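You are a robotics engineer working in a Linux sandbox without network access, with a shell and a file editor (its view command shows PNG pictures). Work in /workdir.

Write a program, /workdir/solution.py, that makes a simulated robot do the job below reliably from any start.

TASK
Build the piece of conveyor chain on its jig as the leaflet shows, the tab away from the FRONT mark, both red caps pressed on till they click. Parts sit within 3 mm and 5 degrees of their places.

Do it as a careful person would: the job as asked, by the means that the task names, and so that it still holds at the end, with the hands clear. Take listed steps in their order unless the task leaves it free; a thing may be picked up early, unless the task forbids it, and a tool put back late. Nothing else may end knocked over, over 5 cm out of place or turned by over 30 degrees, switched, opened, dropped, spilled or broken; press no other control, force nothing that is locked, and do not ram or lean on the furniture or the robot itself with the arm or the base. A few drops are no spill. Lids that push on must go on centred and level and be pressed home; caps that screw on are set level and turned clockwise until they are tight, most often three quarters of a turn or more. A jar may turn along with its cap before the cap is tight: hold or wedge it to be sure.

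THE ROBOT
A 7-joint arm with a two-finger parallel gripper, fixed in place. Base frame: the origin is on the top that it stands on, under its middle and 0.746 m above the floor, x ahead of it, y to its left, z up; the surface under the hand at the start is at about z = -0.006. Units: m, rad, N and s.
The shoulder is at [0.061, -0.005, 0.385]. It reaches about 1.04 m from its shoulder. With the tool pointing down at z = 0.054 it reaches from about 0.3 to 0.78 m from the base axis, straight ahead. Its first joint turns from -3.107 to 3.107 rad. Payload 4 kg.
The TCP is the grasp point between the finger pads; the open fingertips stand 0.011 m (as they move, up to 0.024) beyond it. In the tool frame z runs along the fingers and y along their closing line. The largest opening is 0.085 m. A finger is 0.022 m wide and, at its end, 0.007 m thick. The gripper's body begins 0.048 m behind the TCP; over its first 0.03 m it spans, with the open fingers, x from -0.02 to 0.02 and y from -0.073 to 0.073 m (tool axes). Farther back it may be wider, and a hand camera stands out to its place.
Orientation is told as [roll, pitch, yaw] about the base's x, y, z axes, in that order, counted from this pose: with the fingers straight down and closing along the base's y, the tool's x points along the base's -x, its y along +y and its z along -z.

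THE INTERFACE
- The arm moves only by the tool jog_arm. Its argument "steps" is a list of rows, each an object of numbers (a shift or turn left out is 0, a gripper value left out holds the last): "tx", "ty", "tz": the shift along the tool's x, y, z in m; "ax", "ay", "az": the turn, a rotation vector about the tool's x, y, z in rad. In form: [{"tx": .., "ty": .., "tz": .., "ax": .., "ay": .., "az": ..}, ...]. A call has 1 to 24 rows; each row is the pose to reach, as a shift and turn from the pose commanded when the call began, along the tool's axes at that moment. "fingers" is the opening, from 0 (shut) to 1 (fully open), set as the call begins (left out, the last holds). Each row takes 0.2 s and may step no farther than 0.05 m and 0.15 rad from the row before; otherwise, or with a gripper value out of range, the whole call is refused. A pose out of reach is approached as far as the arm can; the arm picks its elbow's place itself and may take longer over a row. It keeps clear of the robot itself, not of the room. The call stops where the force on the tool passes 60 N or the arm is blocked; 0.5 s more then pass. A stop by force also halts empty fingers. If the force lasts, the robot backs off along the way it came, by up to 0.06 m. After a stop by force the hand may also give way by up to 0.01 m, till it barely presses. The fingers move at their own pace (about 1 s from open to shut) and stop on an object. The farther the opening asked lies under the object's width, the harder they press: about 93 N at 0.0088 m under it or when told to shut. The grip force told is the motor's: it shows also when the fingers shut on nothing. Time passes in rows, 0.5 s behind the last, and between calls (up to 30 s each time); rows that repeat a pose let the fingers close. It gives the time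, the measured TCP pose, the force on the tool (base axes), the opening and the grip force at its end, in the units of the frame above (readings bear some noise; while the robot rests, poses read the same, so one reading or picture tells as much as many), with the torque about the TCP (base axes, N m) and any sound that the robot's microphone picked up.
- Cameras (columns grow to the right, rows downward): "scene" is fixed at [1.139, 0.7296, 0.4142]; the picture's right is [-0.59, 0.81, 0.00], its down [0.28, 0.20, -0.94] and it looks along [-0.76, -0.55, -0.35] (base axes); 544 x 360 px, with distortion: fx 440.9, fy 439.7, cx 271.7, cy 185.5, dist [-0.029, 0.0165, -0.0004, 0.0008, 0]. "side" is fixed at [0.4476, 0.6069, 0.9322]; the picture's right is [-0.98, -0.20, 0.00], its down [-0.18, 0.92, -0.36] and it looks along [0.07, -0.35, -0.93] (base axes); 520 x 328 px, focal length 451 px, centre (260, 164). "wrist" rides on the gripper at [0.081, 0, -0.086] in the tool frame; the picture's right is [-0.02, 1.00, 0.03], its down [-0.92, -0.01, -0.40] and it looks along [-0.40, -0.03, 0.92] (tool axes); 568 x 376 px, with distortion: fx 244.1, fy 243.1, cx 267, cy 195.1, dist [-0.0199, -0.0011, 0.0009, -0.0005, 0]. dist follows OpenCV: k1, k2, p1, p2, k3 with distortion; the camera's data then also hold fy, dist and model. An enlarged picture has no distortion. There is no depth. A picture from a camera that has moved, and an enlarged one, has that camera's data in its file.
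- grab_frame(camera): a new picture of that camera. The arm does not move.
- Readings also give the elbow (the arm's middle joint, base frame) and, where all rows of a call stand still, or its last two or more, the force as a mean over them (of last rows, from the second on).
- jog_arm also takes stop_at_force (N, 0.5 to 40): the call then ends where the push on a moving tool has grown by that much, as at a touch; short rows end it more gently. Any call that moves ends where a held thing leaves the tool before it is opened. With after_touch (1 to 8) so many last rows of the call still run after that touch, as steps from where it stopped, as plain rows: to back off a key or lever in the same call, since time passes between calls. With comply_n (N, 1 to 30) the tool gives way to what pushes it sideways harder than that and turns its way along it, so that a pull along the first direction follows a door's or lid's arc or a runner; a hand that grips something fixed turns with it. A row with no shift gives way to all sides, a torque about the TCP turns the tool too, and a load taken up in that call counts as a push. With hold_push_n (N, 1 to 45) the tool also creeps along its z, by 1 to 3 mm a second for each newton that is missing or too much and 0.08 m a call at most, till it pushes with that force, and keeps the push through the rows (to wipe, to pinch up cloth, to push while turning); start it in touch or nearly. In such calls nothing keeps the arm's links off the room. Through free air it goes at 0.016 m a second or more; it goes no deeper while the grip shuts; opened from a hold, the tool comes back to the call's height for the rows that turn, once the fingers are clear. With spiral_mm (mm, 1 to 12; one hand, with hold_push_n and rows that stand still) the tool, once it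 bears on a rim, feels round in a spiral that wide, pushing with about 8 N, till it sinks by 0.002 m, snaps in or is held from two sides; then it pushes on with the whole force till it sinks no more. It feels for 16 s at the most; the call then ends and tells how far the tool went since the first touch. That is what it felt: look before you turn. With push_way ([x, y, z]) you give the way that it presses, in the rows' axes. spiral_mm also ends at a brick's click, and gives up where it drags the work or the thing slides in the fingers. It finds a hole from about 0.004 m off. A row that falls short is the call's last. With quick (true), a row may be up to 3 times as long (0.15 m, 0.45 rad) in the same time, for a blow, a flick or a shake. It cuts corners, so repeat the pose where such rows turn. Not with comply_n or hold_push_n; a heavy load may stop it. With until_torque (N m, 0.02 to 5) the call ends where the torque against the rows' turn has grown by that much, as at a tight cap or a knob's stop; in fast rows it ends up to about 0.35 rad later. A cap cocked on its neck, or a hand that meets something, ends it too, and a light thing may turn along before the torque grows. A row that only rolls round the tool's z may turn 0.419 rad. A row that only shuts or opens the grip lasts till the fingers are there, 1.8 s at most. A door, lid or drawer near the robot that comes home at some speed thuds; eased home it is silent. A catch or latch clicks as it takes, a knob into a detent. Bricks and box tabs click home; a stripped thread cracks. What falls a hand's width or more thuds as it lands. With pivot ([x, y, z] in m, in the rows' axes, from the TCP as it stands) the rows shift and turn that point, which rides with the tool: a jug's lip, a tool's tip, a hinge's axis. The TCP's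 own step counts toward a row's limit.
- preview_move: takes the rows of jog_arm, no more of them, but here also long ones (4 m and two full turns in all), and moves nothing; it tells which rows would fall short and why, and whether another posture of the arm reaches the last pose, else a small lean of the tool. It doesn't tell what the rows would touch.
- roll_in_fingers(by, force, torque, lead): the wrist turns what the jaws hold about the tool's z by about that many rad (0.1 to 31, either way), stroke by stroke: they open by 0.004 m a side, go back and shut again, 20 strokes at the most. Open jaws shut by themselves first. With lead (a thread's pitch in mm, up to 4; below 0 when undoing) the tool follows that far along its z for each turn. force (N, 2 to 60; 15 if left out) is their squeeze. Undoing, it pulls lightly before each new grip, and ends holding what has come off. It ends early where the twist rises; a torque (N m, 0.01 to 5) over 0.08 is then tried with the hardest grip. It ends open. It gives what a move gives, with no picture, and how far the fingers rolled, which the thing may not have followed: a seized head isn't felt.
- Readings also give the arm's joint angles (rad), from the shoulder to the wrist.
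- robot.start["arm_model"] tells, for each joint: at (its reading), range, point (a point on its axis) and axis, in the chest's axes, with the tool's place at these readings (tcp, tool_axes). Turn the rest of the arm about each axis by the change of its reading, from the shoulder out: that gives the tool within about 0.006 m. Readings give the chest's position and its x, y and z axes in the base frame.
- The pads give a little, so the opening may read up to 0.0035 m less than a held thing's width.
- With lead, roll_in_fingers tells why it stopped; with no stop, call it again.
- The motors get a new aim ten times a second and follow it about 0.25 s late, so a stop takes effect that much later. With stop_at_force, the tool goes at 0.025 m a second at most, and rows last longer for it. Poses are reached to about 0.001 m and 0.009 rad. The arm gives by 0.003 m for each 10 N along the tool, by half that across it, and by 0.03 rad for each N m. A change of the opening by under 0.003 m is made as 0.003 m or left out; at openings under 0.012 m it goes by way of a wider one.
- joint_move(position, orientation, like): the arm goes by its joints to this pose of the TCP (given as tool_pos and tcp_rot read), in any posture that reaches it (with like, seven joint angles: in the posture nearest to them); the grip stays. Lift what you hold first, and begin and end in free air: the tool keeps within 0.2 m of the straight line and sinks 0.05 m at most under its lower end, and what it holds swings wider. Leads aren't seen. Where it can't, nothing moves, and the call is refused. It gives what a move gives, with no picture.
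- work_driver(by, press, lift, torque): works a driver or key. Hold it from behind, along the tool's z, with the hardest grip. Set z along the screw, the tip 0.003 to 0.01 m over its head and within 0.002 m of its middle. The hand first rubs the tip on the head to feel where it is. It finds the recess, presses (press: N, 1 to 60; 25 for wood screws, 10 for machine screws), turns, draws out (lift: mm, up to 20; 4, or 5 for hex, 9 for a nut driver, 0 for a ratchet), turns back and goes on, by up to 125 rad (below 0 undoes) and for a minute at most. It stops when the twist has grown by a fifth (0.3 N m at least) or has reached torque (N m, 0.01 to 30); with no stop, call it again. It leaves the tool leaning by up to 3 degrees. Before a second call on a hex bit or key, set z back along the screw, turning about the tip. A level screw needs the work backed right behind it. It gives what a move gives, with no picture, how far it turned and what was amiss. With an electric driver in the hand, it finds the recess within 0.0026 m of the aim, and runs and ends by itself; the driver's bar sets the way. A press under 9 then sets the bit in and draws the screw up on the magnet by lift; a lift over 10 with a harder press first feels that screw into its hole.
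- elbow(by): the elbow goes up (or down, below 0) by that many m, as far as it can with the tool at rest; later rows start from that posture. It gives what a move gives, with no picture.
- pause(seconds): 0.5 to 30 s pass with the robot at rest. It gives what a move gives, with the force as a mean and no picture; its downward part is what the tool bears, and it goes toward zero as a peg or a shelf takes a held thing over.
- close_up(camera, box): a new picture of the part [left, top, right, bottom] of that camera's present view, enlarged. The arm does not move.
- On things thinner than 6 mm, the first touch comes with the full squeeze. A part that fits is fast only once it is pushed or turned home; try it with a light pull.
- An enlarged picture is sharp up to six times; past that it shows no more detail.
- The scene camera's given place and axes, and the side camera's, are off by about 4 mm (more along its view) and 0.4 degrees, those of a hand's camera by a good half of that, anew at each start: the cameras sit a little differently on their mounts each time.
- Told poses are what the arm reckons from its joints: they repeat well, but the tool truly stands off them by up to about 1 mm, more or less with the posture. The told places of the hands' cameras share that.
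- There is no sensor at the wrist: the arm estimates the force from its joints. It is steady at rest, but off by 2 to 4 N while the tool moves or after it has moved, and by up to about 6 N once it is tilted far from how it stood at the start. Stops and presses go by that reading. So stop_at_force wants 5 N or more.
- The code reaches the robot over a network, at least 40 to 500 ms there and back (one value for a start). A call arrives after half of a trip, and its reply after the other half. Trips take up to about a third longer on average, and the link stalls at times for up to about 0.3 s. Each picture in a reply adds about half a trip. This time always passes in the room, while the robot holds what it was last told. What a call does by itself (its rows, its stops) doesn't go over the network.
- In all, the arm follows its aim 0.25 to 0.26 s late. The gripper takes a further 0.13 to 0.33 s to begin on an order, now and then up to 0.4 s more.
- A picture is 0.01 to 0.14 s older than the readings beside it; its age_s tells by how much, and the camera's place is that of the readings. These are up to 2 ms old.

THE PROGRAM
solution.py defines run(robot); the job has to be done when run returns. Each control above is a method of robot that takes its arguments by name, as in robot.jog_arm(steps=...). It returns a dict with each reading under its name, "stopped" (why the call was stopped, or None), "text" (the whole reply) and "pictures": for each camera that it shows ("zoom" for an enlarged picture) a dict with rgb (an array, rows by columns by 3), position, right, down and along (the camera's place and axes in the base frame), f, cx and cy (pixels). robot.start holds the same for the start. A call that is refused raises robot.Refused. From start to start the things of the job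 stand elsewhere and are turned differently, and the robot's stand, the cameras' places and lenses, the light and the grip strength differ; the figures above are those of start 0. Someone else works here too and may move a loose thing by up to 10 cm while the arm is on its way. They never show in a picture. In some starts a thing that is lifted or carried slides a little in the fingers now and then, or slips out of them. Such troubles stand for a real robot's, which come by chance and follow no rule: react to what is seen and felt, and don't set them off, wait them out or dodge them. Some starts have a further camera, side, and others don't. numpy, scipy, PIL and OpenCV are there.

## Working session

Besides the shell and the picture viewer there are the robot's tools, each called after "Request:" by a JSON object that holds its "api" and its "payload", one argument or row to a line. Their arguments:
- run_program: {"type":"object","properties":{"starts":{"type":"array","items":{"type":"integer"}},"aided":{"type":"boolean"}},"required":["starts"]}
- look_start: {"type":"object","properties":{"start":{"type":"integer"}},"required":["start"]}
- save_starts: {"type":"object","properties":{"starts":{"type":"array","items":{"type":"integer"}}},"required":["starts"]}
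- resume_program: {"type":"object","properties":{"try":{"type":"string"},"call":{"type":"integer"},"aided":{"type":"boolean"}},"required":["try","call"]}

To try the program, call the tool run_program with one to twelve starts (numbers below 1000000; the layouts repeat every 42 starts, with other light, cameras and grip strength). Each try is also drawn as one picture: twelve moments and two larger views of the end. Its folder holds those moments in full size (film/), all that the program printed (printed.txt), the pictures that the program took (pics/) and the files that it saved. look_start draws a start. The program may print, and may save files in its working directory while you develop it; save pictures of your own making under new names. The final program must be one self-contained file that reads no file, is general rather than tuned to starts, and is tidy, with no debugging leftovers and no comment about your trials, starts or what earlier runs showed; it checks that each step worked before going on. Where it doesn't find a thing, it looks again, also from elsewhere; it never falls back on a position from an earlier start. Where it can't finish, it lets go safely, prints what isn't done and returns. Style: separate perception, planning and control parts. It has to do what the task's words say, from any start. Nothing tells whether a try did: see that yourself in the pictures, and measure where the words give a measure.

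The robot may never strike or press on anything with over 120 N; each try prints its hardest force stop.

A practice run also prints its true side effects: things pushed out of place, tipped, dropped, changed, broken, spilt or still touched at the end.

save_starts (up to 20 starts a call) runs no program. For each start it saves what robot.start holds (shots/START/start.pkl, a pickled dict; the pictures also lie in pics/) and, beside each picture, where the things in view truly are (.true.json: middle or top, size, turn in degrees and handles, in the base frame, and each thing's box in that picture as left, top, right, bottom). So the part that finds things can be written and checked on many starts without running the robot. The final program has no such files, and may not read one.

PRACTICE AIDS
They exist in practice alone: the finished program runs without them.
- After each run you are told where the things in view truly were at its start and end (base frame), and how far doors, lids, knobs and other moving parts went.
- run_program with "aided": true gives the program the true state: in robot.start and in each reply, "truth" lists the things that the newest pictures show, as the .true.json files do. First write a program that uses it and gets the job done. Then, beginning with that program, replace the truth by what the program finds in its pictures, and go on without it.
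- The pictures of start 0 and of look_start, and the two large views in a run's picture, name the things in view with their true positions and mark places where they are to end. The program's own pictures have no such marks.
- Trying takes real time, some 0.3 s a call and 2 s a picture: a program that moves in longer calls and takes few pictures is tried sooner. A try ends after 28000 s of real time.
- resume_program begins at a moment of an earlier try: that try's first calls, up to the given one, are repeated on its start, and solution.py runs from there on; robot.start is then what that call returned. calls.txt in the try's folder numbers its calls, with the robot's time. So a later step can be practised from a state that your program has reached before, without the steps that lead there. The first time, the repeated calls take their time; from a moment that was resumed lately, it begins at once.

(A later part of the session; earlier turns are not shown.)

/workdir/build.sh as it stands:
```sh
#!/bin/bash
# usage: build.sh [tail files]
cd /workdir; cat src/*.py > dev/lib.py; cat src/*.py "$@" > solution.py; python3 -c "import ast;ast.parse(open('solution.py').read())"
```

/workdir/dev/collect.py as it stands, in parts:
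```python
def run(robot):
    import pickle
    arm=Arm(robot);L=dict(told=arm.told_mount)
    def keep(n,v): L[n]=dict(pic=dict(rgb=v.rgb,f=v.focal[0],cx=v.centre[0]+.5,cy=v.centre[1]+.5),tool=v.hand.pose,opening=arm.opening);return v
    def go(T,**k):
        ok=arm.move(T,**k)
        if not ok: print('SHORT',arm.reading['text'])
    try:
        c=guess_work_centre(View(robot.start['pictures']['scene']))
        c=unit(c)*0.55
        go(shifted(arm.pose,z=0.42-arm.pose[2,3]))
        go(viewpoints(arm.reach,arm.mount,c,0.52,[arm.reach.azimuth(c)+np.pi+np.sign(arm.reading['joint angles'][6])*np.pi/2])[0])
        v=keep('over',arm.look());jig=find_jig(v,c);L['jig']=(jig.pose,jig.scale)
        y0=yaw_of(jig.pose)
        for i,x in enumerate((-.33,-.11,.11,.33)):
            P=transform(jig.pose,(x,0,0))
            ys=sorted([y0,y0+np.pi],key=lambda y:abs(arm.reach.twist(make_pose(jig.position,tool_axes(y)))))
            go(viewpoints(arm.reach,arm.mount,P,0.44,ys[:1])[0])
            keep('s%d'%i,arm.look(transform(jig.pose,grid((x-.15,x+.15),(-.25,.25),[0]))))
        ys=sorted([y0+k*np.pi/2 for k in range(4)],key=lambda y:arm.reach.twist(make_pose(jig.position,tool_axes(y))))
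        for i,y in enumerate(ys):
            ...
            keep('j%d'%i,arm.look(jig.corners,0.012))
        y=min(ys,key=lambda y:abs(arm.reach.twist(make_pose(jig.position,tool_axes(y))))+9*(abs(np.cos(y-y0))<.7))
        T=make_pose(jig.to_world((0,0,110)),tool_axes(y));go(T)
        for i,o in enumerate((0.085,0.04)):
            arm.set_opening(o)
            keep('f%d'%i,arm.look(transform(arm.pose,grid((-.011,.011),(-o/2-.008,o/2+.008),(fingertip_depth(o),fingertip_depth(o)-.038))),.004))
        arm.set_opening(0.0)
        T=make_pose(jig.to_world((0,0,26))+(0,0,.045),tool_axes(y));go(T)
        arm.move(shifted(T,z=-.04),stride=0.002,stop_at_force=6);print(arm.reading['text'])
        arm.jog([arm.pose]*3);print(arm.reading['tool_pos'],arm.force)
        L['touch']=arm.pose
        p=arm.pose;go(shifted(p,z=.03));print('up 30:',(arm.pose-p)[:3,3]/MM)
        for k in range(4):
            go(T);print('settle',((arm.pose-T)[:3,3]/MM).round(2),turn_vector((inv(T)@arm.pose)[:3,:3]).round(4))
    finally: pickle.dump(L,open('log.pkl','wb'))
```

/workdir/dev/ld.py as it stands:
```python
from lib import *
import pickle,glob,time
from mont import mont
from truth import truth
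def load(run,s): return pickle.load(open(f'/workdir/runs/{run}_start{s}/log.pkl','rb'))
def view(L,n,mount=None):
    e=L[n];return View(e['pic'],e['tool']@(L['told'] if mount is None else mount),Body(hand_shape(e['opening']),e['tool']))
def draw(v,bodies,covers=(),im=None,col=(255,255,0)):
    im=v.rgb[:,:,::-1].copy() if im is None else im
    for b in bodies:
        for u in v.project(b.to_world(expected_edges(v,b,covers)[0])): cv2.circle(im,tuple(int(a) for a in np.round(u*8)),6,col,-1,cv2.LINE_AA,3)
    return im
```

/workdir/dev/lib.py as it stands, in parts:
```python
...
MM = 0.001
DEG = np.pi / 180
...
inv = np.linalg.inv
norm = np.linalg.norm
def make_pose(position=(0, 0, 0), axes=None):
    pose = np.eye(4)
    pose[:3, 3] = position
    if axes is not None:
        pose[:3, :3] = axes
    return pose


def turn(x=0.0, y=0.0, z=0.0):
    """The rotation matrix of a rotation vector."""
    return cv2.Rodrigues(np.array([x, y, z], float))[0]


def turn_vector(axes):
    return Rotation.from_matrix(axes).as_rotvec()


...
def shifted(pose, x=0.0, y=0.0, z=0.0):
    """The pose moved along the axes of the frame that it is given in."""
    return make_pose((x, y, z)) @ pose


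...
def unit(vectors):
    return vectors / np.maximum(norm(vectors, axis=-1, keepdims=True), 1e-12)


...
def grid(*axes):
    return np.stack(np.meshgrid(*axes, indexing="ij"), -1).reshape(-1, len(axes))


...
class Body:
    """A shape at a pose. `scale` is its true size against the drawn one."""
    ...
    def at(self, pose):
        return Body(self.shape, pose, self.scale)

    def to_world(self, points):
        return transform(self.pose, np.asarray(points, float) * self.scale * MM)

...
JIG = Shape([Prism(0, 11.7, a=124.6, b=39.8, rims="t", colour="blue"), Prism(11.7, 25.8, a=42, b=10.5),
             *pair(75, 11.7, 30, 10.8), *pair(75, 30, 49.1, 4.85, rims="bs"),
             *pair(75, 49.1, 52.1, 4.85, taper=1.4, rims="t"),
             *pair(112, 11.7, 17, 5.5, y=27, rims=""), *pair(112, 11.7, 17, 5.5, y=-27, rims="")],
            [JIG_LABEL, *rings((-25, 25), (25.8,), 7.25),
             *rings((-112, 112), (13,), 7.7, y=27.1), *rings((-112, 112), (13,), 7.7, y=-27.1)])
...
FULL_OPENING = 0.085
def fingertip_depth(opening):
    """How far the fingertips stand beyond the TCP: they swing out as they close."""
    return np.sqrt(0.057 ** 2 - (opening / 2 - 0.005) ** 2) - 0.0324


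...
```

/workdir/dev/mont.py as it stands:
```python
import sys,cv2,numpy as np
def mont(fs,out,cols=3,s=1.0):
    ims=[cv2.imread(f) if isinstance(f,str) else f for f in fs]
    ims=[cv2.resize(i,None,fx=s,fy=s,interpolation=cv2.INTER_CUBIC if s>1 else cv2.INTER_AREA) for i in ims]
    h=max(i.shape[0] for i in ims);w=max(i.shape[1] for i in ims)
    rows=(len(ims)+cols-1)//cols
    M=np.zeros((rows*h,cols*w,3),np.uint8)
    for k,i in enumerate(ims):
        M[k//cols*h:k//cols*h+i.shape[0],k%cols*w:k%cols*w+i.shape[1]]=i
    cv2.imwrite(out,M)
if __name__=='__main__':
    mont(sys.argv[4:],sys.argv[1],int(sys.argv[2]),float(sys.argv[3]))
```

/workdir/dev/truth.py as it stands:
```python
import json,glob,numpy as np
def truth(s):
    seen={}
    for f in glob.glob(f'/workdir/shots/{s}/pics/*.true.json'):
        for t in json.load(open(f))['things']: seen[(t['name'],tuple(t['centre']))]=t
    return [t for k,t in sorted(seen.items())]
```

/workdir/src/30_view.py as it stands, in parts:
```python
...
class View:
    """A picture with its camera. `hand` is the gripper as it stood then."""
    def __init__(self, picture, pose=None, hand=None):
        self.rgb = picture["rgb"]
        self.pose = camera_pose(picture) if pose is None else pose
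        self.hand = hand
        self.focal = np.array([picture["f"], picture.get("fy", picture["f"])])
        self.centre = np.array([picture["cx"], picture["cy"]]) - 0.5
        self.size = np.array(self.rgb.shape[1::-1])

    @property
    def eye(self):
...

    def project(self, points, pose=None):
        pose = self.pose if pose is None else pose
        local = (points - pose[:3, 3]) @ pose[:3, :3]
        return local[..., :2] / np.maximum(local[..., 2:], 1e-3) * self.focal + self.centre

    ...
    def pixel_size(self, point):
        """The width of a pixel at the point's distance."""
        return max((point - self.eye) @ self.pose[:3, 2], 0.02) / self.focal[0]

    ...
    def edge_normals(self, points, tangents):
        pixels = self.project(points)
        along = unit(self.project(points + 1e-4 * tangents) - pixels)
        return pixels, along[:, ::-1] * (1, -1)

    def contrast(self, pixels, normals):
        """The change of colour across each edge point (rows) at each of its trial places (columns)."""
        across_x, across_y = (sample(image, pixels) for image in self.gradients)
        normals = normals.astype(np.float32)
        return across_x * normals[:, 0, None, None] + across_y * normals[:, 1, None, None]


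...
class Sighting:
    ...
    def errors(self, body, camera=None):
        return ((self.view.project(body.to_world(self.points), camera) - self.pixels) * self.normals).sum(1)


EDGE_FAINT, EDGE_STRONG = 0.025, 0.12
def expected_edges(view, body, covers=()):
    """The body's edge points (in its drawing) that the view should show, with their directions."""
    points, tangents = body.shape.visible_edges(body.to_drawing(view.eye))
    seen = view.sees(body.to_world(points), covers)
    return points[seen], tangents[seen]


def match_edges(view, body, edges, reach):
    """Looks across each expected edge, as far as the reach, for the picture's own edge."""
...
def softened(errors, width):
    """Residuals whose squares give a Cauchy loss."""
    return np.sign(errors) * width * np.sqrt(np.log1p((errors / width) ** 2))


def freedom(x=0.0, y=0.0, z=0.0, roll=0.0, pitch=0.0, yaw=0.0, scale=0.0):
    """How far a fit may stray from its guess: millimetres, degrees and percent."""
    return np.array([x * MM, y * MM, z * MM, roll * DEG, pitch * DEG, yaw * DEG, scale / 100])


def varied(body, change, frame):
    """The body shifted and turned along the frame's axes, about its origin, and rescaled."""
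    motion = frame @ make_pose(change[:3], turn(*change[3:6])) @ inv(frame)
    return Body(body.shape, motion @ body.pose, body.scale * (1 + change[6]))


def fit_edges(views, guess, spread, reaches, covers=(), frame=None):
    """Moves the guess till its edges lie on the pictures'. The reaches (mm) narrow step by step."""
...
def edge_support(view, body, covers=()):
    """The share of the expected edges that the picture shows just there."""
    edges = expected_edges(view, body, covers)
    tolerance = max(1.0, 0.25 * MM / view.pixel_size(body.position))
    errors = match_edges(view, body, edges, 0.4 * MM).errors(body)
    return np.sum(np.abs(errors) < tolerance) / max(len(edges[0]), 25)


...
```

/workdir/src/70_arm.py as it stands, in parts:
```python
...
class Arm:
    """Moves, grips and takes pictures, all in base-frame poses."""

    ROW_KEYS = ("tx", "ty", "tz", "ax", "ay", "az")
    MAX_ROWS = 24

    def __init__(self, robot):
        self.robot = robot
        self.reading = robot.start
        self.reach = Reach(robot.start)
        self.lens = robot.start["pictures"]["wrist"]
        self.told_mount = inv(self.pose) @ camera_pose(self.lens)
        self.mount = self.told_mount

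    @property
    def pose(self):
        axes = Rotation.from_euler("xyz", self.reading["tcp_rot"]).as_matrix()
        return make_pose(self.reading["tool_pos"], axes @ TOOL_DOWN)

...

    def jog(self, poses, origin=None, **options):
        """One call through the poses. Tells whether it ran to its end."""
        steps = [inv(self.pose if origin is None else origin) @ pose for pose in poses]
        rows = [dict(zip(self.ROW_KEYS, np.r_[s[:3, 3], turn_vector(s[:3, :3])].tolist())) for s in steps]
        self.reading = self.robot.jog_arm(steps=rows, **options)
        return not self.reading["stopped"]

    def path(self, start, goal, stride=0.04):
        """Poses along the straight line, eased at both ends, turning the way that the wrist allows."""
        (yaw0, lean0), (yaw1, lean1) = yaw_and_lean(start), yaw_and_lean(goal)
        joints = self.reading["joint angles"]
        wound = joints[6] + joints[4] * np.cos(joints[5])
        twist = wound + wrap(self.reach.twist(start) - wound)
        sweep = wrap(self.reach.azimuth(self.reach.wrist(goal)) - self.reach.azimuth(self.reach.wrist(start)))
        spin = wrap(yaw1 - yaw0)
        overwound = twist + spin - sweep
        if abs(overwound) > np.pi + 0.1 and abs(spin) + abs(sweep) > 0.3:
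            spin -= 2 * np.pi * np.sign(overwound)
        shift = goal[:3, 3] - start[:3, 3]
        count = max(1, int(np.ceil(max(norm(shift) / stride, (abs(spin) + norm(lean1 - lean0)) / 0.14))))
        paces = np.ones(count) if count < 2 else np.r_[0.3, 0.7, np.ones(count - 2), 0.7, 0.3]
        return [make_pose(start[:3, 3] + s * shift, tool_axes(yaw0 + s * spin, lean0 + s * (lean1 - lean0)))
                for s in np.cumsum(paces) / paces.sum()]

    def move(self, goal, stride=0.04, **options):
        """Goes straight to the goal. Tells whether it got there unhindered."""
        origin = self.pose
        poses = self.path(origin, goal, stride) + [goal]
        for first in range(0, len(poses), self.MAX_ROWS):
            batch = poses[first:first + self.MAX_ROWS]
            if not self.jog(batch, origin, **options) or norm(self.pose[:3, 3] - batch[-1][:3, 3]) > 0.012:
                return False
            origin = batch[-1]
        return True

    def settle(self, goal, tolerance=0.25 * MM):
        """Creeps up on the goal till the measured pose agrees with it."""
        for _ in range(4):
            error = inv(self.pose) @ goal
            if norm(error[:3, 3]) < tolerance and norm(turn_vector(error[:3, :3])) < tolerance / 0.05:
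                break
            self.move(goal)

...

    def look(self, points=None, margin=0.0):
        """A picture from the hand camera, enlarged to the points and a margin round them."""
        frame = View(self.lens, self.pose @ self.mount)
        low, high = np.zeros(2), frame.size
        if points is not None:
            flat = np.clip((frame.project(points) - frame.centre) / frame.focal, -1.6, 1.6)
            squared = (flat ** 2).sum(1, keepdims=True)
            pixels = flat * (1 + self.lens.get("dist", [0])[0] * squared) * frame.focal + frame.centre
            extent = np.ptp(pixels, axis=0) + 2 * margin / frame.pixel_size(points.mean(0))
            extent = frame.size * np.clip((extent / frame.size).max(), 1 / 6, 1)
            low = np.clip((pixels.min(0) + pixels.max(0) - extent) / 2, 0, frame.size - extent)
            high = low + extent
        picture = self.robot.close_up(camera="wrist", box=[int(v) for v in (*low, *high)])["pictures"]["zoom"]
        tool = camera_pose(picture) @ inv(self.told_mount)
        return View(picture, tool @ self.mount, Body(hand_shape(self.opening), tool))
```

```bash
cd /workdir; python3 - <<'E'
s=open('src/70_arm.py').read()
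s=s.replace('''        self.mount = self.told_mount
''','''        self.mount = self.told_mount
        self.aim = self.pose
        self.aim_weight = 3
''')
s=s.replace('''    """Moves, grips and takes pictures, all in base-frame poses."""
''','''    """Moves, grips and takes pictures, all in base-frame poses.

    Rows count from the commanded pose, which the robot doesn't tell. `aim` follows it by
    dead reckoning, and is drawn toward the measured pose after each move through free air.
    """
''')
a=s.index("    def jog(");b=s.index("    def path(")
s=s[:a]+'''    def jog(self, poses, **options):
        """One call through the poses. Tells whether it ran to its end."""
        steps = [inv(self.aim) @ pose for pose in poses]
        rows = [dict(zip(self.ROW_KEYS, np.r_[s[:3, 3], turn_vector(s[:3, :3])].tolist())) for s in steps]
        self.reading = self.robot.jog_arm(steps=rows, **options)
        way, lag = unit(poses[-1][:3, 3] - self.aim[:3, 3]), self.pose[:3, 3] - poses[-1][:3, 3]
        stop = self.reading["stopped"] or ""
        if "on the row's line" in self.reading["text"] and norm(np.cross(lag, way)) < 0.003:
            self.aim = shifted(poses[-1], *way * (lag @ way))
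        elif stop or "short" in self.reading["text"] or "hold_push_n" in options or norm(lag) > 0.02:
            self.aim, self.aim_weight = self.pose, 0
        else:
            self.aim = poses[-1]
            return True
        return False

'''+s[b:]
a=s.index("    def move(");b=s.index("    def look(")
s=s[:a]+'''    def move(self, goal, stride=0.04, **options):
        """Goes straight to the goal. Tells whether it got there unhindered."""
        far = norm(goal[:3, 3] - self.aim[:3, 3]) > 0.02
        poses = self.path(self.aim, goal, stride) + [goal] * 2
        for first in range(0, len(poses), self.MAX_ROWS):
            if not self.jog(poses[first:first + self.MAX_ROWS], **options):
                return False
        if far and not options:
            self.aim_weight = min(self.aim_weight + 1, 10)
            error = inv(self.aim) @ self.pose
            self.aim = self.aim @ make_pose(error[:3, 3] / self.aim_weight,
                                            turn(*turn_vector(error[:3, :3]) / self.aim_weight))
        return True

    def set_opening(self, opening):
        self.jog([self.aim] * 3, fingers=float(np.clip(opening / FULL_OPENING, 0, 1)))

'''+s[b:]
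open('src/70_arm.py','w').write(s)
s=open('dev/collect.py').read()
s=s.replace(";print(arm.reading['text'])",";print(arm.reading['stopped'][:20])").replace("arm.jog([arm.pose]*3)","arm.jog([arm.aim]*3)")
s=s[:s.index("        p=arm.pose;go")]+"        go(shifted(T,z=.03))\n    finally: pickle.dump(L,open('log.pkl','wb'))\n"
s=s.replace("c=unit(c)*0.55","c=unit(c)*0.55").replace("c,0.52,[arm","c,0.62,[arm").replace("*np.pi/2])[0])\n        v=keep","*np.pi/2],9*DEG)[0])\n        v=keep")
open('dev/collect.py','w').write(s)
E
./build.sh dev/collect.py
```

```text
(no output)
```

Request:
{"api": "run_program", "payload": {
  "starts": [1,2,4,5,6,7,14,15],
  "aided": true
}}

```text
start 1: the program ran to its end; ended at 56 s after 30 calls; force stops 0; side effects: none; picture: runs/008_start1/film.png
truly, at the start (base frame, m): pin link middle [0.756, -0.193, 0.026], turned -107.0 degrees; bush link middle [0.635, -0.288, 0.015], turned 70.0 degrees; inner link plate middle [0.473, 0.235, 0.018], turned 127.0 degrees; bush link middle [0.569, -0.223, 0.015], turned -27.0 degrees; inner link plate middle [0.424, 0.207, 0.018], turned 106.0 degrees; chain roller middle [0.736, -0.075, 0.01], turned 14.0 degrees; chain roller middle [0.622, 0.045, 0.01], turned 117.0 degrees; chain roller middle [0.557, 0.093, 0.01], turned 171.0 degrees; chain roller middle [0.815, -0.055, 0.01], turned 31.0 degrees; tab plate middle [0.677, 0.095, 0.012], turned 57.0 degrees; pin cap middle [0.779, 0.005, 0.008], turned 44.0 degrees; pin cap middle [0.625, 0.164, 0.008], turned 67.0 degrees; leaflet middle [0.338, -0.243, 0.143], turned 134.0 degrees
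truly, at the end (base frame, m): pin link middle [0.756, -0.193, 0.026], turned -107.0 degrees; bush link middle [0.635, -0.288, 0.015], turned 70.0 degrees; inner link plate middle [0.473, 0.235, 0.018], turned 127.0 degrees; bush link middle [0.569, -0.223, 0.015], turned -27.0 degrees; inner link plate middle [0.424, 0.207, 0.018], turned 106.0 degrees; chain roller middle [0.736, -0.075, 0.01], turned 14.0 degrees; chain roller middle [0.622, 0.045, 0.01], turned 117.0 degrees; chain roller middle [0.557, 0.093, 0.01], turned 171.0 degrees; chain roller middle [0.815, -0.055, 0.01], turned 31.0 degrees; tab plate middle [0.677, 0.095, 0.012], turned 57.0 degrees; pin cap middle [0.779, 0.005, 0.008], turned 44.0 degrees; pin cap middle [0.625, 0.164, 0.008], turned 67.0 degrees; leaflet middle [0.338, -0.243, 0.143], turned 134.0 degrees; link plate rest middle [0.417, 0.206, 0.008], turned 116.0 degrees
stopped in row 13: t
[0.5496, -0.0487, 0.0504] [-0.3 -0.9  0.2]

start 2: the program ran to its end; ended at 52 s after 30 calls; force stops 0; side effects: none; picture: runs/008_start2/film.png
truly, at the start (base frame, m): pin link middle [0.327, 0.153, 0.024], turned -65.0 degrees; bush link middle [0.45, 0.285, 0.012], turned -100.0 degrees; inner link plate middle [0.701, 0.382, 0.016], turned 70.0 degrees; bush link middle [0.325, 0.035, 0.012], turned 144.0 degrees; inner link plate middle [0.642, 0.4, 0.016], turned 92.0 degrees; chain roller middle [0.165, 0.148, 0.008], turned 155.0 degrees; chain roller middle [0.594, 0.168, 0.008], turned 22.0 degrees; chain roller middle [0.525, 0.125, 0.008], turned -109.0 degrees; chain roller middle [0.386, 0.197, 0.008], turned -35.0 degrees; tab plate middle [0.658, 0.315, 0.01], turned 146.0 degrees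; pin cap middle [0.63, 0.25, 0.006], turned -23.0 degrees; pin cap middle [0.572, 0.096, 0.006], turned -79.0 degrees
truly, at the end (base frame, m): pin link middle [0.327, 0.153, 0.024], turned -65.0 degrees; bush link middle [0.45, 0.285, 0.012], turned -100.0 degrees; inner link plate middle [0.701, 0.382, 0.016], turned 70.0 degrees; bush link middle [0.325, 0.035, 0.012], turned 144.0 degrees; inner link plate middle [0.642, 0.4, 0.016], turned 92.0 degrees; chain roller middle [0.165, 0.148, 0.008], turned 155.0 degrees; chain roller middle [0.594, 0.168, 0.008], turned 22.0 degrees; chain roller middle [0.525, 0.125, 0.008], turned -109.0 degrees; chain roller middle [0.386, 0.197, 0.008], turned -35.0 degrees; tab plate middle [0.658, 0.315, 0.01], turned 146.0 degrees; pin cap middle [0.63, 0.25, 0.006], turned -23.0 degrees; pin cap middle [0.572, 0.096, 0.006], turned -79.0 degrees; link plate rest middle [0.639, 0.402, 0.006], turned 68.0 degrees; leaflet middle [0.294, 0.461, 0.134], turned 41.0 degrees
stopped in row 12: t
[0.48, 0.2113, 0.0477] [-1.  -1.5  1.6]

start 4: the program ran to its end; ended at 54 s after 30 calls; force stops 0; side effects: none; picture: runs/008_start4/film.png
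truly, at the start (base frame, m): pin link middle [0.345, 0.162, 0.024], turned 6.0 degrees; bush link middle [0.51, 0.018, 0.013], turned 170.0 degrees; inner link plate middle [0.716, 0.225, 0.016], turned 23.0 degrees; bush link middle [0.394, -0.03, 0.013], turned 132.0 degrees; inner link plate middle [0.683, 0.283, 0.016], turned 31.0 degrees; chain roller middle [0.486, 0.336, 0.009], turned -49.0 degrees; chain roller middle [0.443, 0.24, 0.009], turned -136.0 degrees; chain roller middle [0.63, 0.147, 0.009], turned -6.0 degrees; chain roller middle [0.706, 0.07, 0.009], turned -41.0 degrees; tab plate middle [0.708, 0.359, 0.016], turned 10.0 degrees; pin cap middle [0.416, 0.022, 0.007], turned 58.0 degrees; pin cap middle [0.565, 0.139, 0.007], turned 73.0 degrees; leaflet middle [0.359, 0.45, 0.136], turned 32.0 degrees
truly, at the end (base frame, m): pin link middle [0.345, 0.162, 0.024], turned 6.0 degrees; bush link middle [0.51, 0.018, 0.013], turned 170.0 degrees; inner link plate middle [0.716, 0.225, 0.016], turned 23.0 degrees; bush link middle [0.394, -0.03, 0.013], turned 132.0 degrees; inner link plate middle [0.683, 0.283, 0.016], turned 31.0 degrees; chain roller middle [0.486, 0.336, 0.009], turned -49.0 degrees; chain roller middle [0.443, 0.24, 0.009], turned -136.0 degrees; chain roller middle [0.63, 0.147, 0.009], turned -6.0 degrees; chain roller middle [0.706, 0.07, 0.009], turned -41.0 degrees; tab plate middle [0.708, 0.359, 0.016], turned 10.0 degrees; pin cap middle [0.416, 0.022, 0.007], turned 58.0 degrees; pin cap middle [0.565, 0.139, 0.007], turned 73.0 degrees; link plate rest middle [0.679, 0.283, 0.007], turned 29.0 degrees; leaflet middle [0.359, 0.45, 0.136], turned 32.0 degrees
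stopped in row 13: t
[0.501, 0.1683, 0.0477] [ 0.9 -1.9  0.9]

start 5: the program ran to its end; ended at 56 s after 30 calls; force stops 0; side effects: none; picture: runs/008_start5/film.png
truly, at the start (base frame, m): pin link middle [0.157, 0.628, 0.022], turned 26.0 degrees; bush link middle [0.128, 0.284, 0.011], turned -56.0 degrees; inner link plate middle [0.387, 0.775, 0.016], turned -92.0 degrees; bush link middle [0.163, 0.473, 0.011], turned 49.0 degrees; inner link plate middle [0.324, 0.77, 0.016], turned -101.0 degrees; chain roller middle [0.183, 0.364, 0.007], turned 4.0 degrees; chain roller middle [0.408, 0.328, 0.007], turned 166.0 degrees; chain roller middle [0.314, 0.467, 0.007], turned 163.0 degrees; chain roller middle [0.429, 0.448, 0.007], turned 147.0 degrees; tab plate middle [0.465, 0.593, 0.009], turned 50.0 degrees; pin cap middle [0.361, 0.57, 0.005], turned 121.0 degrees; pin cap middle [0.474, 0.633, 0.005], turned 21.0 degrees; leaflet middle [-0.035, 0.642, 0.133], turned 76.0 degrees
truly, at the end (base frame, m): pin link middle [0.157, 0.628, 0.022], turned 26.0 degrees; bush link middle [0.128, 0.284, 0.011], turned -56.0 degrees; inner link plate middle [0.387, 0.775, 0.016], turned -92.0 degrees; bush link middle [0.163, 0.473, 0.011], turned 49.0 degrees; inner link plate middle [0.324, 0.77, 0.016], turned -101.0 degrees; chain roller middle [0.183, 0.364, 0.007], turned 4.0 degrees; chain roller middle [0.408, 0.328, 0.007], turned 166.0 degrees; chain roller middle [0.314, 0.467, 0.007], turned 163.0 degrees; chain roller middle [0.429, 0.448, 0.007], turned 147.0 degrees; tab plate middle [0.465, 0.593, 0.009], turned 50.0 degrees; pin cap middle [0.361, 0.57, 0.005], turned 121.0 degrees; pin cap middle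 [0.474, 0.633, 0.005], turned 21.0 degrees; link plate rest middle [0.323, 0.773, 0.005], turned 90.0 degrees; leaflet middle [-0.035, 0.642, 0.133], turned 76.0 degrees
stopped in row 14: t
[0.252, 0.5212, 0.0461] [-1.1 -0.1  0.4]

start 6: the program ran to its end; ended at 67 s after 30 calls; force stops 0; side effects: none; picture: runs/008_start6/film.png
truly, at the start (base frame, m): pin link middle [0.368, 0.071, 0.023], turned 97.0 degrees; bush link middle [0.273, 0.067, 0.011], turned 82.0 degrees; inner link plate middle [0.738, 0.172, 0.015], turned 57.0 degrees; bush link middle [0.425, -0.205, 0.011], turned 2.0 degrees; inner link plate middle [0.691, 0.211, 0.015], turned 52.0 degrees; chain roller middle [0.512, -0.077, 0.007], turned -48.0 degrees; chain roller middle [0.719, 0.028, 0.007], turned 107.0 degrees; chain roller middle [0.651, 0.107, 0.007], turned 121.0 degrees; chain roller middle [0.514, 0.0, 0.007], turned 15.0 degrees; tab plate middle [0.7, 0.28, 0.015], turned -145.0 degrees; pin cap middle [0.596, 0.017, 0.005], turned -87.0 degrees; pin cap middle [0.756, 0.051, 0.005], turned 67.0 degrees
truly, at the end (base frame, m): pin link middle [0.368, 0.071, 0.023], turned 97.0 degrees; bush link middle [0.273, 0.067, 0.011], turned 82.0 degrees; inner link plate middle [0.738, 0.172, 0.015], turned 57.0 degrees; bush link middle [0.425, -0.205, 0.011], turned 2.0 degrees; inner link plate middle [0.691, 0.211, 0.015], turned 52.0 degrees; chain roller middle [0.512, -0.077, 0.007], turned -48.0 degrees; chain roller middle [0.719, 0.028, 0.007], turned 107.0 degrees; chain roller middle [0.651, 0.107, 0.007], turned 121.0 degrees; chain roller middle [0.514, 0.0, 0.007], turned 15.0 degrees; tab plate middle [0.7, 0.28,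 0.015], turned -145.0 degrees; pin cap middle [0.596, 0.017, 0.005], turned -87.0 degrees; pin cap middle [0.756, 0.051, 0.005], turned 67.0 degrees; link plate rest middle [0.685, 0.212, 0.005], turned 49.0 degrees; leaflet middle [0.421, 0.399, 0.135], turned 34.0 degrees
stopped in row 15: t
[0.5279, 0.1038, 0.0474] [1.6 0.7 0.2]

start 7: the program ran to its end; ended at 54 s after 30 calls; force stops 0; side effects: none; picture: runs/008_start7/film.png
truly, at the start (base frame, m): pin link middle [0.455, 0.284, 0.02], turned 117.0 degrees; bush link middle [0.227, 0.252, 0.008], turned -72.0 degrees; inner link plate middle [0.316, 0.764, 0.01], turned -98.0 degrees; bush link middle [0.361, 0.269, 0.008], turned -127.0 degrees; inner link plate middle [0.258, 0.763, 0.01], turned 110.0 degrees; chain roller middle [0.512, 0.67, 0.003], turned -75.0 degrees; chain roller middle [0.382, 0.601, 0.003], turned 156.0 degrees; chain roller middle [0.393, 0.455, 0.003], turned -132.0 degrees; chain roller middle [0.448, 0.574, 0.003], turned -67.0 degrees; tab plate middle [0.212, 0.499, 0.005], turned 136.0 degrees; pin cap middle [0.471, 0.431, 0.001], turned 45.0 degrees; pin cap middle [0.492, 0.471, 0.001], turned 73.0 degrees
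truly, at the end (base frame, m): pin link middle [0.455, 0.284, 0.02], turned 117.0 degrees; bush link middle [0.227, 0.252, 0.008], turned -72.0 degrees; inner link plate middle [0.316, 0.764, 0.01], turned -98.0 degrees; bush link middle [0.361, 0.269, 0.008], turned -127.0 degrees; inner link plate middle [0.258, 0.763, 0.01], turned 110.0 degrees; chain roller middle [0.512, 0.67, 0.003], turned -75.0 degrees; chain roller middle [0.382, 0.601, 0.003], turned 156.0 degrees; chain roller middle [0.393, 0.455, 0.003], turned -132.0 degrees; chain roller middle [0.448, 0.574, 0.003], turned -67.0 degrees; tab plate middle [0.212, 0.499, 0.005], turned 136.0 degrees; pin cap middle [0.471, 0.431, 0.001], turned 45.0 degrees; pin cap middle [0.492, 0.471, 0.001], turned 73.0 degrees; leaflet middle [0.027, 0.479, 0.122], turned 91.0 degrees; link plate rest middle [0.255, 0.764, 0.0], turned 96.0 degrees
stopped in row 16: t
[0.3081, 0.5067, 0.0439] [ 0.5 -0.1  1.2]

start 14: the program ran to its end; ended at 57 s after 30 calls; force stops 0; side effects: none; picture: runs/008_start14/film.png
truly, at the start (base frame, m): pin link middle [0.363, 0.107, 0.021], turned 2.0 degrees; bush link middle [0.622, 0.106, 0.009], turned -76.0 degrees; inner link plate middle [0.826, 0.218, 0.013], turned 27.0 degrees; bush link middle [0.49, -0.143, 0.009], turned 99.0 degrees; inner link plate middle [0.783, 0.256, 0.013], turned 54.0 degrees; chain roller middle [0.668, 0.121, 0.005], turned -24.0 degrees; chain roller middle [0.459, 0.232, 0.005], turned 9.0 degrees; chain roller middle [0.79, 0.123, 0.005], turned -40.0 degrees; chain roller middle [0.91, 0.27, 0.005], turned 63.0 degrees; tab plate middle [0.706, 0.304, 0.02], turned -141.0 degrees; pin cap middle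 [0.693, 0.046, 0.003], turned -175.0 degrees; pin cap middle [0.669, 0.02, 0.003], turned 50.0 degrees
truly, at the end (base frame, m): pin link middle [0.363, 0.107, 0.021], turned 2.0 degrees; bush link middle [0.622, 0.106, 0.009], turned -76.0 degrees; inner link plate middle [0.826, 0.218, 0.013], turned 27.0 degrees; bush link middle [0.49, -0.143, 0.009], turned 99.0 degrees; inner link plate middle [0.783, 0.256, 0.013], turned 54.0 degrees; chain roller middle [0.668, 0.121, 0.005], turned -24.0 degrees; chain roller middle [0.459, 0.232, 0.005], turned 9.0 degrees; chain roller middle [0.79, 0.123, 0.005], turned -40.0 degrees; chain roller middle [0.91, 0.27, 0.005], turned 63.0 degrees; tab plate middle [0.706, 0.304, 0.02], turned -141.0 degrees; pin cap middle [0.693, 0.046, 0.003], turned -175.0 degrees; pin cap middle [0.669, 0.02, 0.003], turned 50.0 degrees; link plate rest middle [0.785, 0.262, 0.003], turned 44.0 degrees; leaflet middle [0.442, 0.409, 0.127], turned 43.0 degrees
stopped in row 15: t
[0.5789, 0.1704, 0.0447] [-0.7  0.   0.4]

start 15: the program ran to its end; ended at 52 s after 30 calls; force stops 0; side effects: none; picture: runs/008_start15/film.png
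truly, at the start (base frame, m): pin link middle [0.262, 0.29, 0.026], turned 130.0 degrees; bush link middle [0.444, 0.204, 0.014], turned -37.0 degrees; inner link plate middle [0.407, 0.702, 0.017], turned -64.0 degrees; bush link middle [0.54, 0.292, 0.014], turned -64.0 degrees; inner link plate middle [0.356, 0.685, 0.017], turned 116.0 degrees; chain roller middle [0.486, 0.362, 0.01], turned 50.0 degrees; chain roller middle [0.432, 0.11, 0.01], turned -138.0 degrees; chain roller middle [0.235, 0.445, 0.01], turned -103.0 degrees; chain roller middle [0.268, 0.534, 0.01], turned -141.0 degrees; tab plate middle [0.42, 0.5, 0.018], turned -124.0 degrees; pin cap middle [0.41, 0.409, 0.008], turned 75.0 degrees; pin cap middle [0.443, 0.564, 0.008], turned 76.0 degrees; leaflet middle [0.056, 0.421, 0.123], turned 81.0 degrees; link plate rest middle [0.346, 0.681, 0.008], turned 106.0 degrees
truly, at the end (base frame, m): pin link middle [0.262, 0.29, 0.026], turned 130.0 degrees; bush link middle [0.444, 0.204, 0.014], turned -37.0 degrees; inner link plate middle [0.407, 0.702, 0.017], turned -64.0 degrees; bush link middle [0.54, 0.292, 0.014], turned -64.0 degrees; inner link plate middle [0.356, 0.685, 0.017], turned 116.0 degrees; chain roller middle [0.486, 0.362, 0.01], turned 50.0 degrees; chain roller middle [0.432, 0.11, 0.01], turned -138.0 degrees; chain roller middle [0.235, 0.445, 0.01], turned -103.0 degrees; chain roller middle [0.268, 0.534, 0.01], turned -141.0 degrees; tab plate middle [0.42, 0.5, 0.018], turned -124.0 degrees; pin cap middle [0.41, 0.409, 0.008], turned 75.0 degrees; pin cap middle [0.443, 0.564, 0.008], turned 76.0 degrees; link plate rest middle [0.346, 0.681, 0.008], turned 106.0 degrees; leaflet middle [0.056, 0.421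, 0.123], turned 81.0 degrees
stopped in row 13: t
[0.3628, 0.4306, 0.0497] [-0.2  0.2 -0.9]
```

```bash
cd /workdir; cat > src/35_calib.py <<'E'

def slide_search(view, body, radius, step, covers=()):
    """Level shifts of the body within the radius, and how much edge the picture has under each."""
    points, tangents = expected_edges(view, body, covers)
    steps = np.arange(-round(radius / step), round(radius / step) + 1) * step
    shifts = grid(steps, steps, [0.0])
    if len(points) < 12:
        return shifts, np.zeros(len(shifts))
    thin = slice(None, None, 1 + len(points) // 120)
    world = body.to_world(points[thin])
    _, normals = view.edge_normals(world, tangents[thin] @ body.pose[:3, :3].T)
    coarse = view.reduced(step / view.pixel_size(body.position) / 1.5)
    strength = norm(coarse.contrast(coarse.project(world[:, None] + shifts), normals), axis=2)
    return shifts, np.sqrt(np.minimum(strength / EDGE_STRONG, 1)).mean(0)


def calibrate(views, mount, jig):
    """Fits the camera's mount and the jig's pose and size to pictures taken from several sides.

    The mount's height along the tool stays as told, because upright views can't show it.
    Returns the mount, the jig and the edge support of the worst picture.
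    """
    sightings = []
    for view in views:
        shifts, scores = slide_search(view, jig, 0.014, 0.002)
        alone = fit_edges([view], jig.at(shifted(jig.pose, *shifts[scores.argmax()])),
                          freedom(10, 10, 10, yaw=4, scale=2), (5, 4, 3, 2, 1))
        sightings.append(match_edges(view, alone, expected_edges(view, alone), MM))
    mount_spread, jig_spread = freedom(3, 3, 0, 0.3, 0.3, 0.3)[:6], freedom(30, 30, 30, yaw=10, scale=10)
    arm_spread = 0.25 * MM

    def unpack(state):
        change = state[:6] * mount_spread
        fitted = mount @ make_pose(change[:3] @ mount[:3, :3], turn(*change[3:]))
        cameras = [shifted(view.hand.pose @ fitted, *slack * arm_spread)
                   for view, slack in zip(views, state[13:].reshape(-1, 3))]
        return fitted, varied(jig, state[6:13] * jig_spread, make_pose(jig.position)), cameras

    def residuals(state):
        _, body, cameras = unpack(state)
        return np.concatenate([2 * state] + [softened(s.errors(body, c), 0.7) / 0.7 for s, c in zip(sightings, cameras)])

    solution = np.zeros(13 + 3 * len(views))
    for _ in range(3):
        solution = least_squares(residuals, solution, method="lm").x
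        found_mount, found_jig, poses = unpack(solution)
        for view, pose in zip(views, poses):
            view.pose = pose
        sightings = [match_edges(view, found_jig, expected_edges(view, found_jig), MM) for view in views]
    return found_mount, found_jig, min(edge_support(view, found_jig) for view in views)

E
python3 - <<'E'
s=open('src/30_view.py').read()
s=s.replace('''        self.size = np.array(self.rgb.shape[1::-1])
''','''        self.size = np.array(self.rgb.shape[1::-1])
        self.reductions = {}
''')
s=s.replace('''    def project(self, points, pose=None):''','''    def reduced(self, factor):
        """The same view with pixels about that many times as wide."""
        factor = int(round(factor))
        if factor <= 1:
            return self
        if factor not in self.reductions:
            width, height = self.size // factor
            rgb = cv2.resize(self.rgb[:height * factor, :width * factor], (width, height), interpolation=cv2.INTER_AREA)
            (f, fy), (cx, cy) = self.focal / factor, (self.centre + 0.5) / factor
            self.reductions[factor] = View(dict(rgb=rgb, f=f, fy=fy, cx=cx, cy=cy), self.pose, self.hand)
        return self.reductions[factor]

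    def project(self, points, pose=None):''')
open('src/30_view.py','w').write(s)
E
./build.sh; cd dev; cat > t3.py <<'E'
from ld import *
ims=[];C={}
for run,s in [('006',0)]+[('008',s) for s in(1,2,4,5,6,7,14,15)]:
    L=load(run,s);V=[view(L,'j%d'%i) for i in range(4)];t=time.time()
    m,j,sup=calibrate(V,L['told'],Body(JIG,*L['jig']))
    dz=L['touch'][2,3]-fingertip_depth(0)-j.to_world((0,0,25.8))[2]
    print(s,'%.1fs'%(time.time()-t),((m-L['told'])[:3,3]/MM).round(2),(turn_vector((inv(L['told'])@m)[:3,:3])/DEG).round(2),'s %.4f L %.4f sup %.2f'%(j.scale,j.scale*.08,sup),(j.position/MM).round(1),'dz %.2f'%(dz/MM),[t['size'] for t in truth(s)][0])
    if s in(1,7): ims+=[draw(v,[j]) for v in V[:2]]
    C[s]=(run,shifted(m,z=-dz),shifted(j.pose,z=dz),j.scale)
pickle.dump(C,open('/tmp/cal.pkl','wb'))
for s in (0,4,5,14,15): ims+=[view(load(C[s][0],s),'s%d'%i).rgb[:,:,::-1] for i in range(4)]
mont(ims,'/workdir/pics/a.png',4,.7)
E
python3 t3.py
```

```text
0 0.4s [0.1  0.98 0.  ] [ 0.08 -0.23 -0.13] s 1.0292 L 0.0823 sup 0.77 [472.  264.1  -5.1] dz -1.37 [0.082, 0.031, 0.03]
1 0.5s [-0.44  3.8   0.  ] [0.04 0.3  0.1 ] s 1.0248 L 0.0820 sup 0.81 [541.9 -48.9   1.5] dz -1.91 [0.082, 0.031, 0.03]
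2 0.4s [ 0.29 -1.53  0.  ] [ 0.08 -0.2  -0.07] s 0.9917 L 0.0793 sup 0.77 [475.7 211.   -2.7] dz 0.43 [0.079, 0.03, 0.029]
4 0.5s [-0.97  1.68  0.  ] [ 0.13 -0.03 -0.01] s 0.9756 L 0.0780 sup 0.69 [500.3 170.5   3. ] dz -4.85 [0.078, 0.029, 0.028]
5 0.4s [ 1.04 -0.65  0.  ] [ 0.01 -0.17 -0.1 ] s 0.9671 L 0.0774 sup 0.83 [250.5 518.7  -5.6] dz 2.39 [0.077, 0.029, 0.028]
6 0.4s [-1.18 -2.52  0.  ] [ 0.13 -0.05 -0.01] s 1.0416 L 0.0833 sup 0.77 [530.9 101.   -3.5] dz -0.35 [0.083, 0.031, 0.03]
7 0.4s [0.72 1.23 0.  ] [ 0.11 -0.   -0.01] s 1.0780 L 0.0862 sup 0.80 [308.6 508.3  -5. ] dz -3.32 [0.086, 0.032, 0.031]
14 0.4s [ 0.34 -0.85  0.  ] [ 0.22 -0.15 -0.06] s 0.9940 L 0.0795 sup 0.75 [576.5 172.1  -8.1] dz 2.75 [0.079, 0.03, 0.029]
15 0.4s [2.27 0.31 0.  ] [ 0.26 -0.13 -0.06] s 1.0069 L 0.0806 sup 0.78 [356.9 433.6  -0.9] dz 0.20 [0.08, 0.03, 0.029]
```

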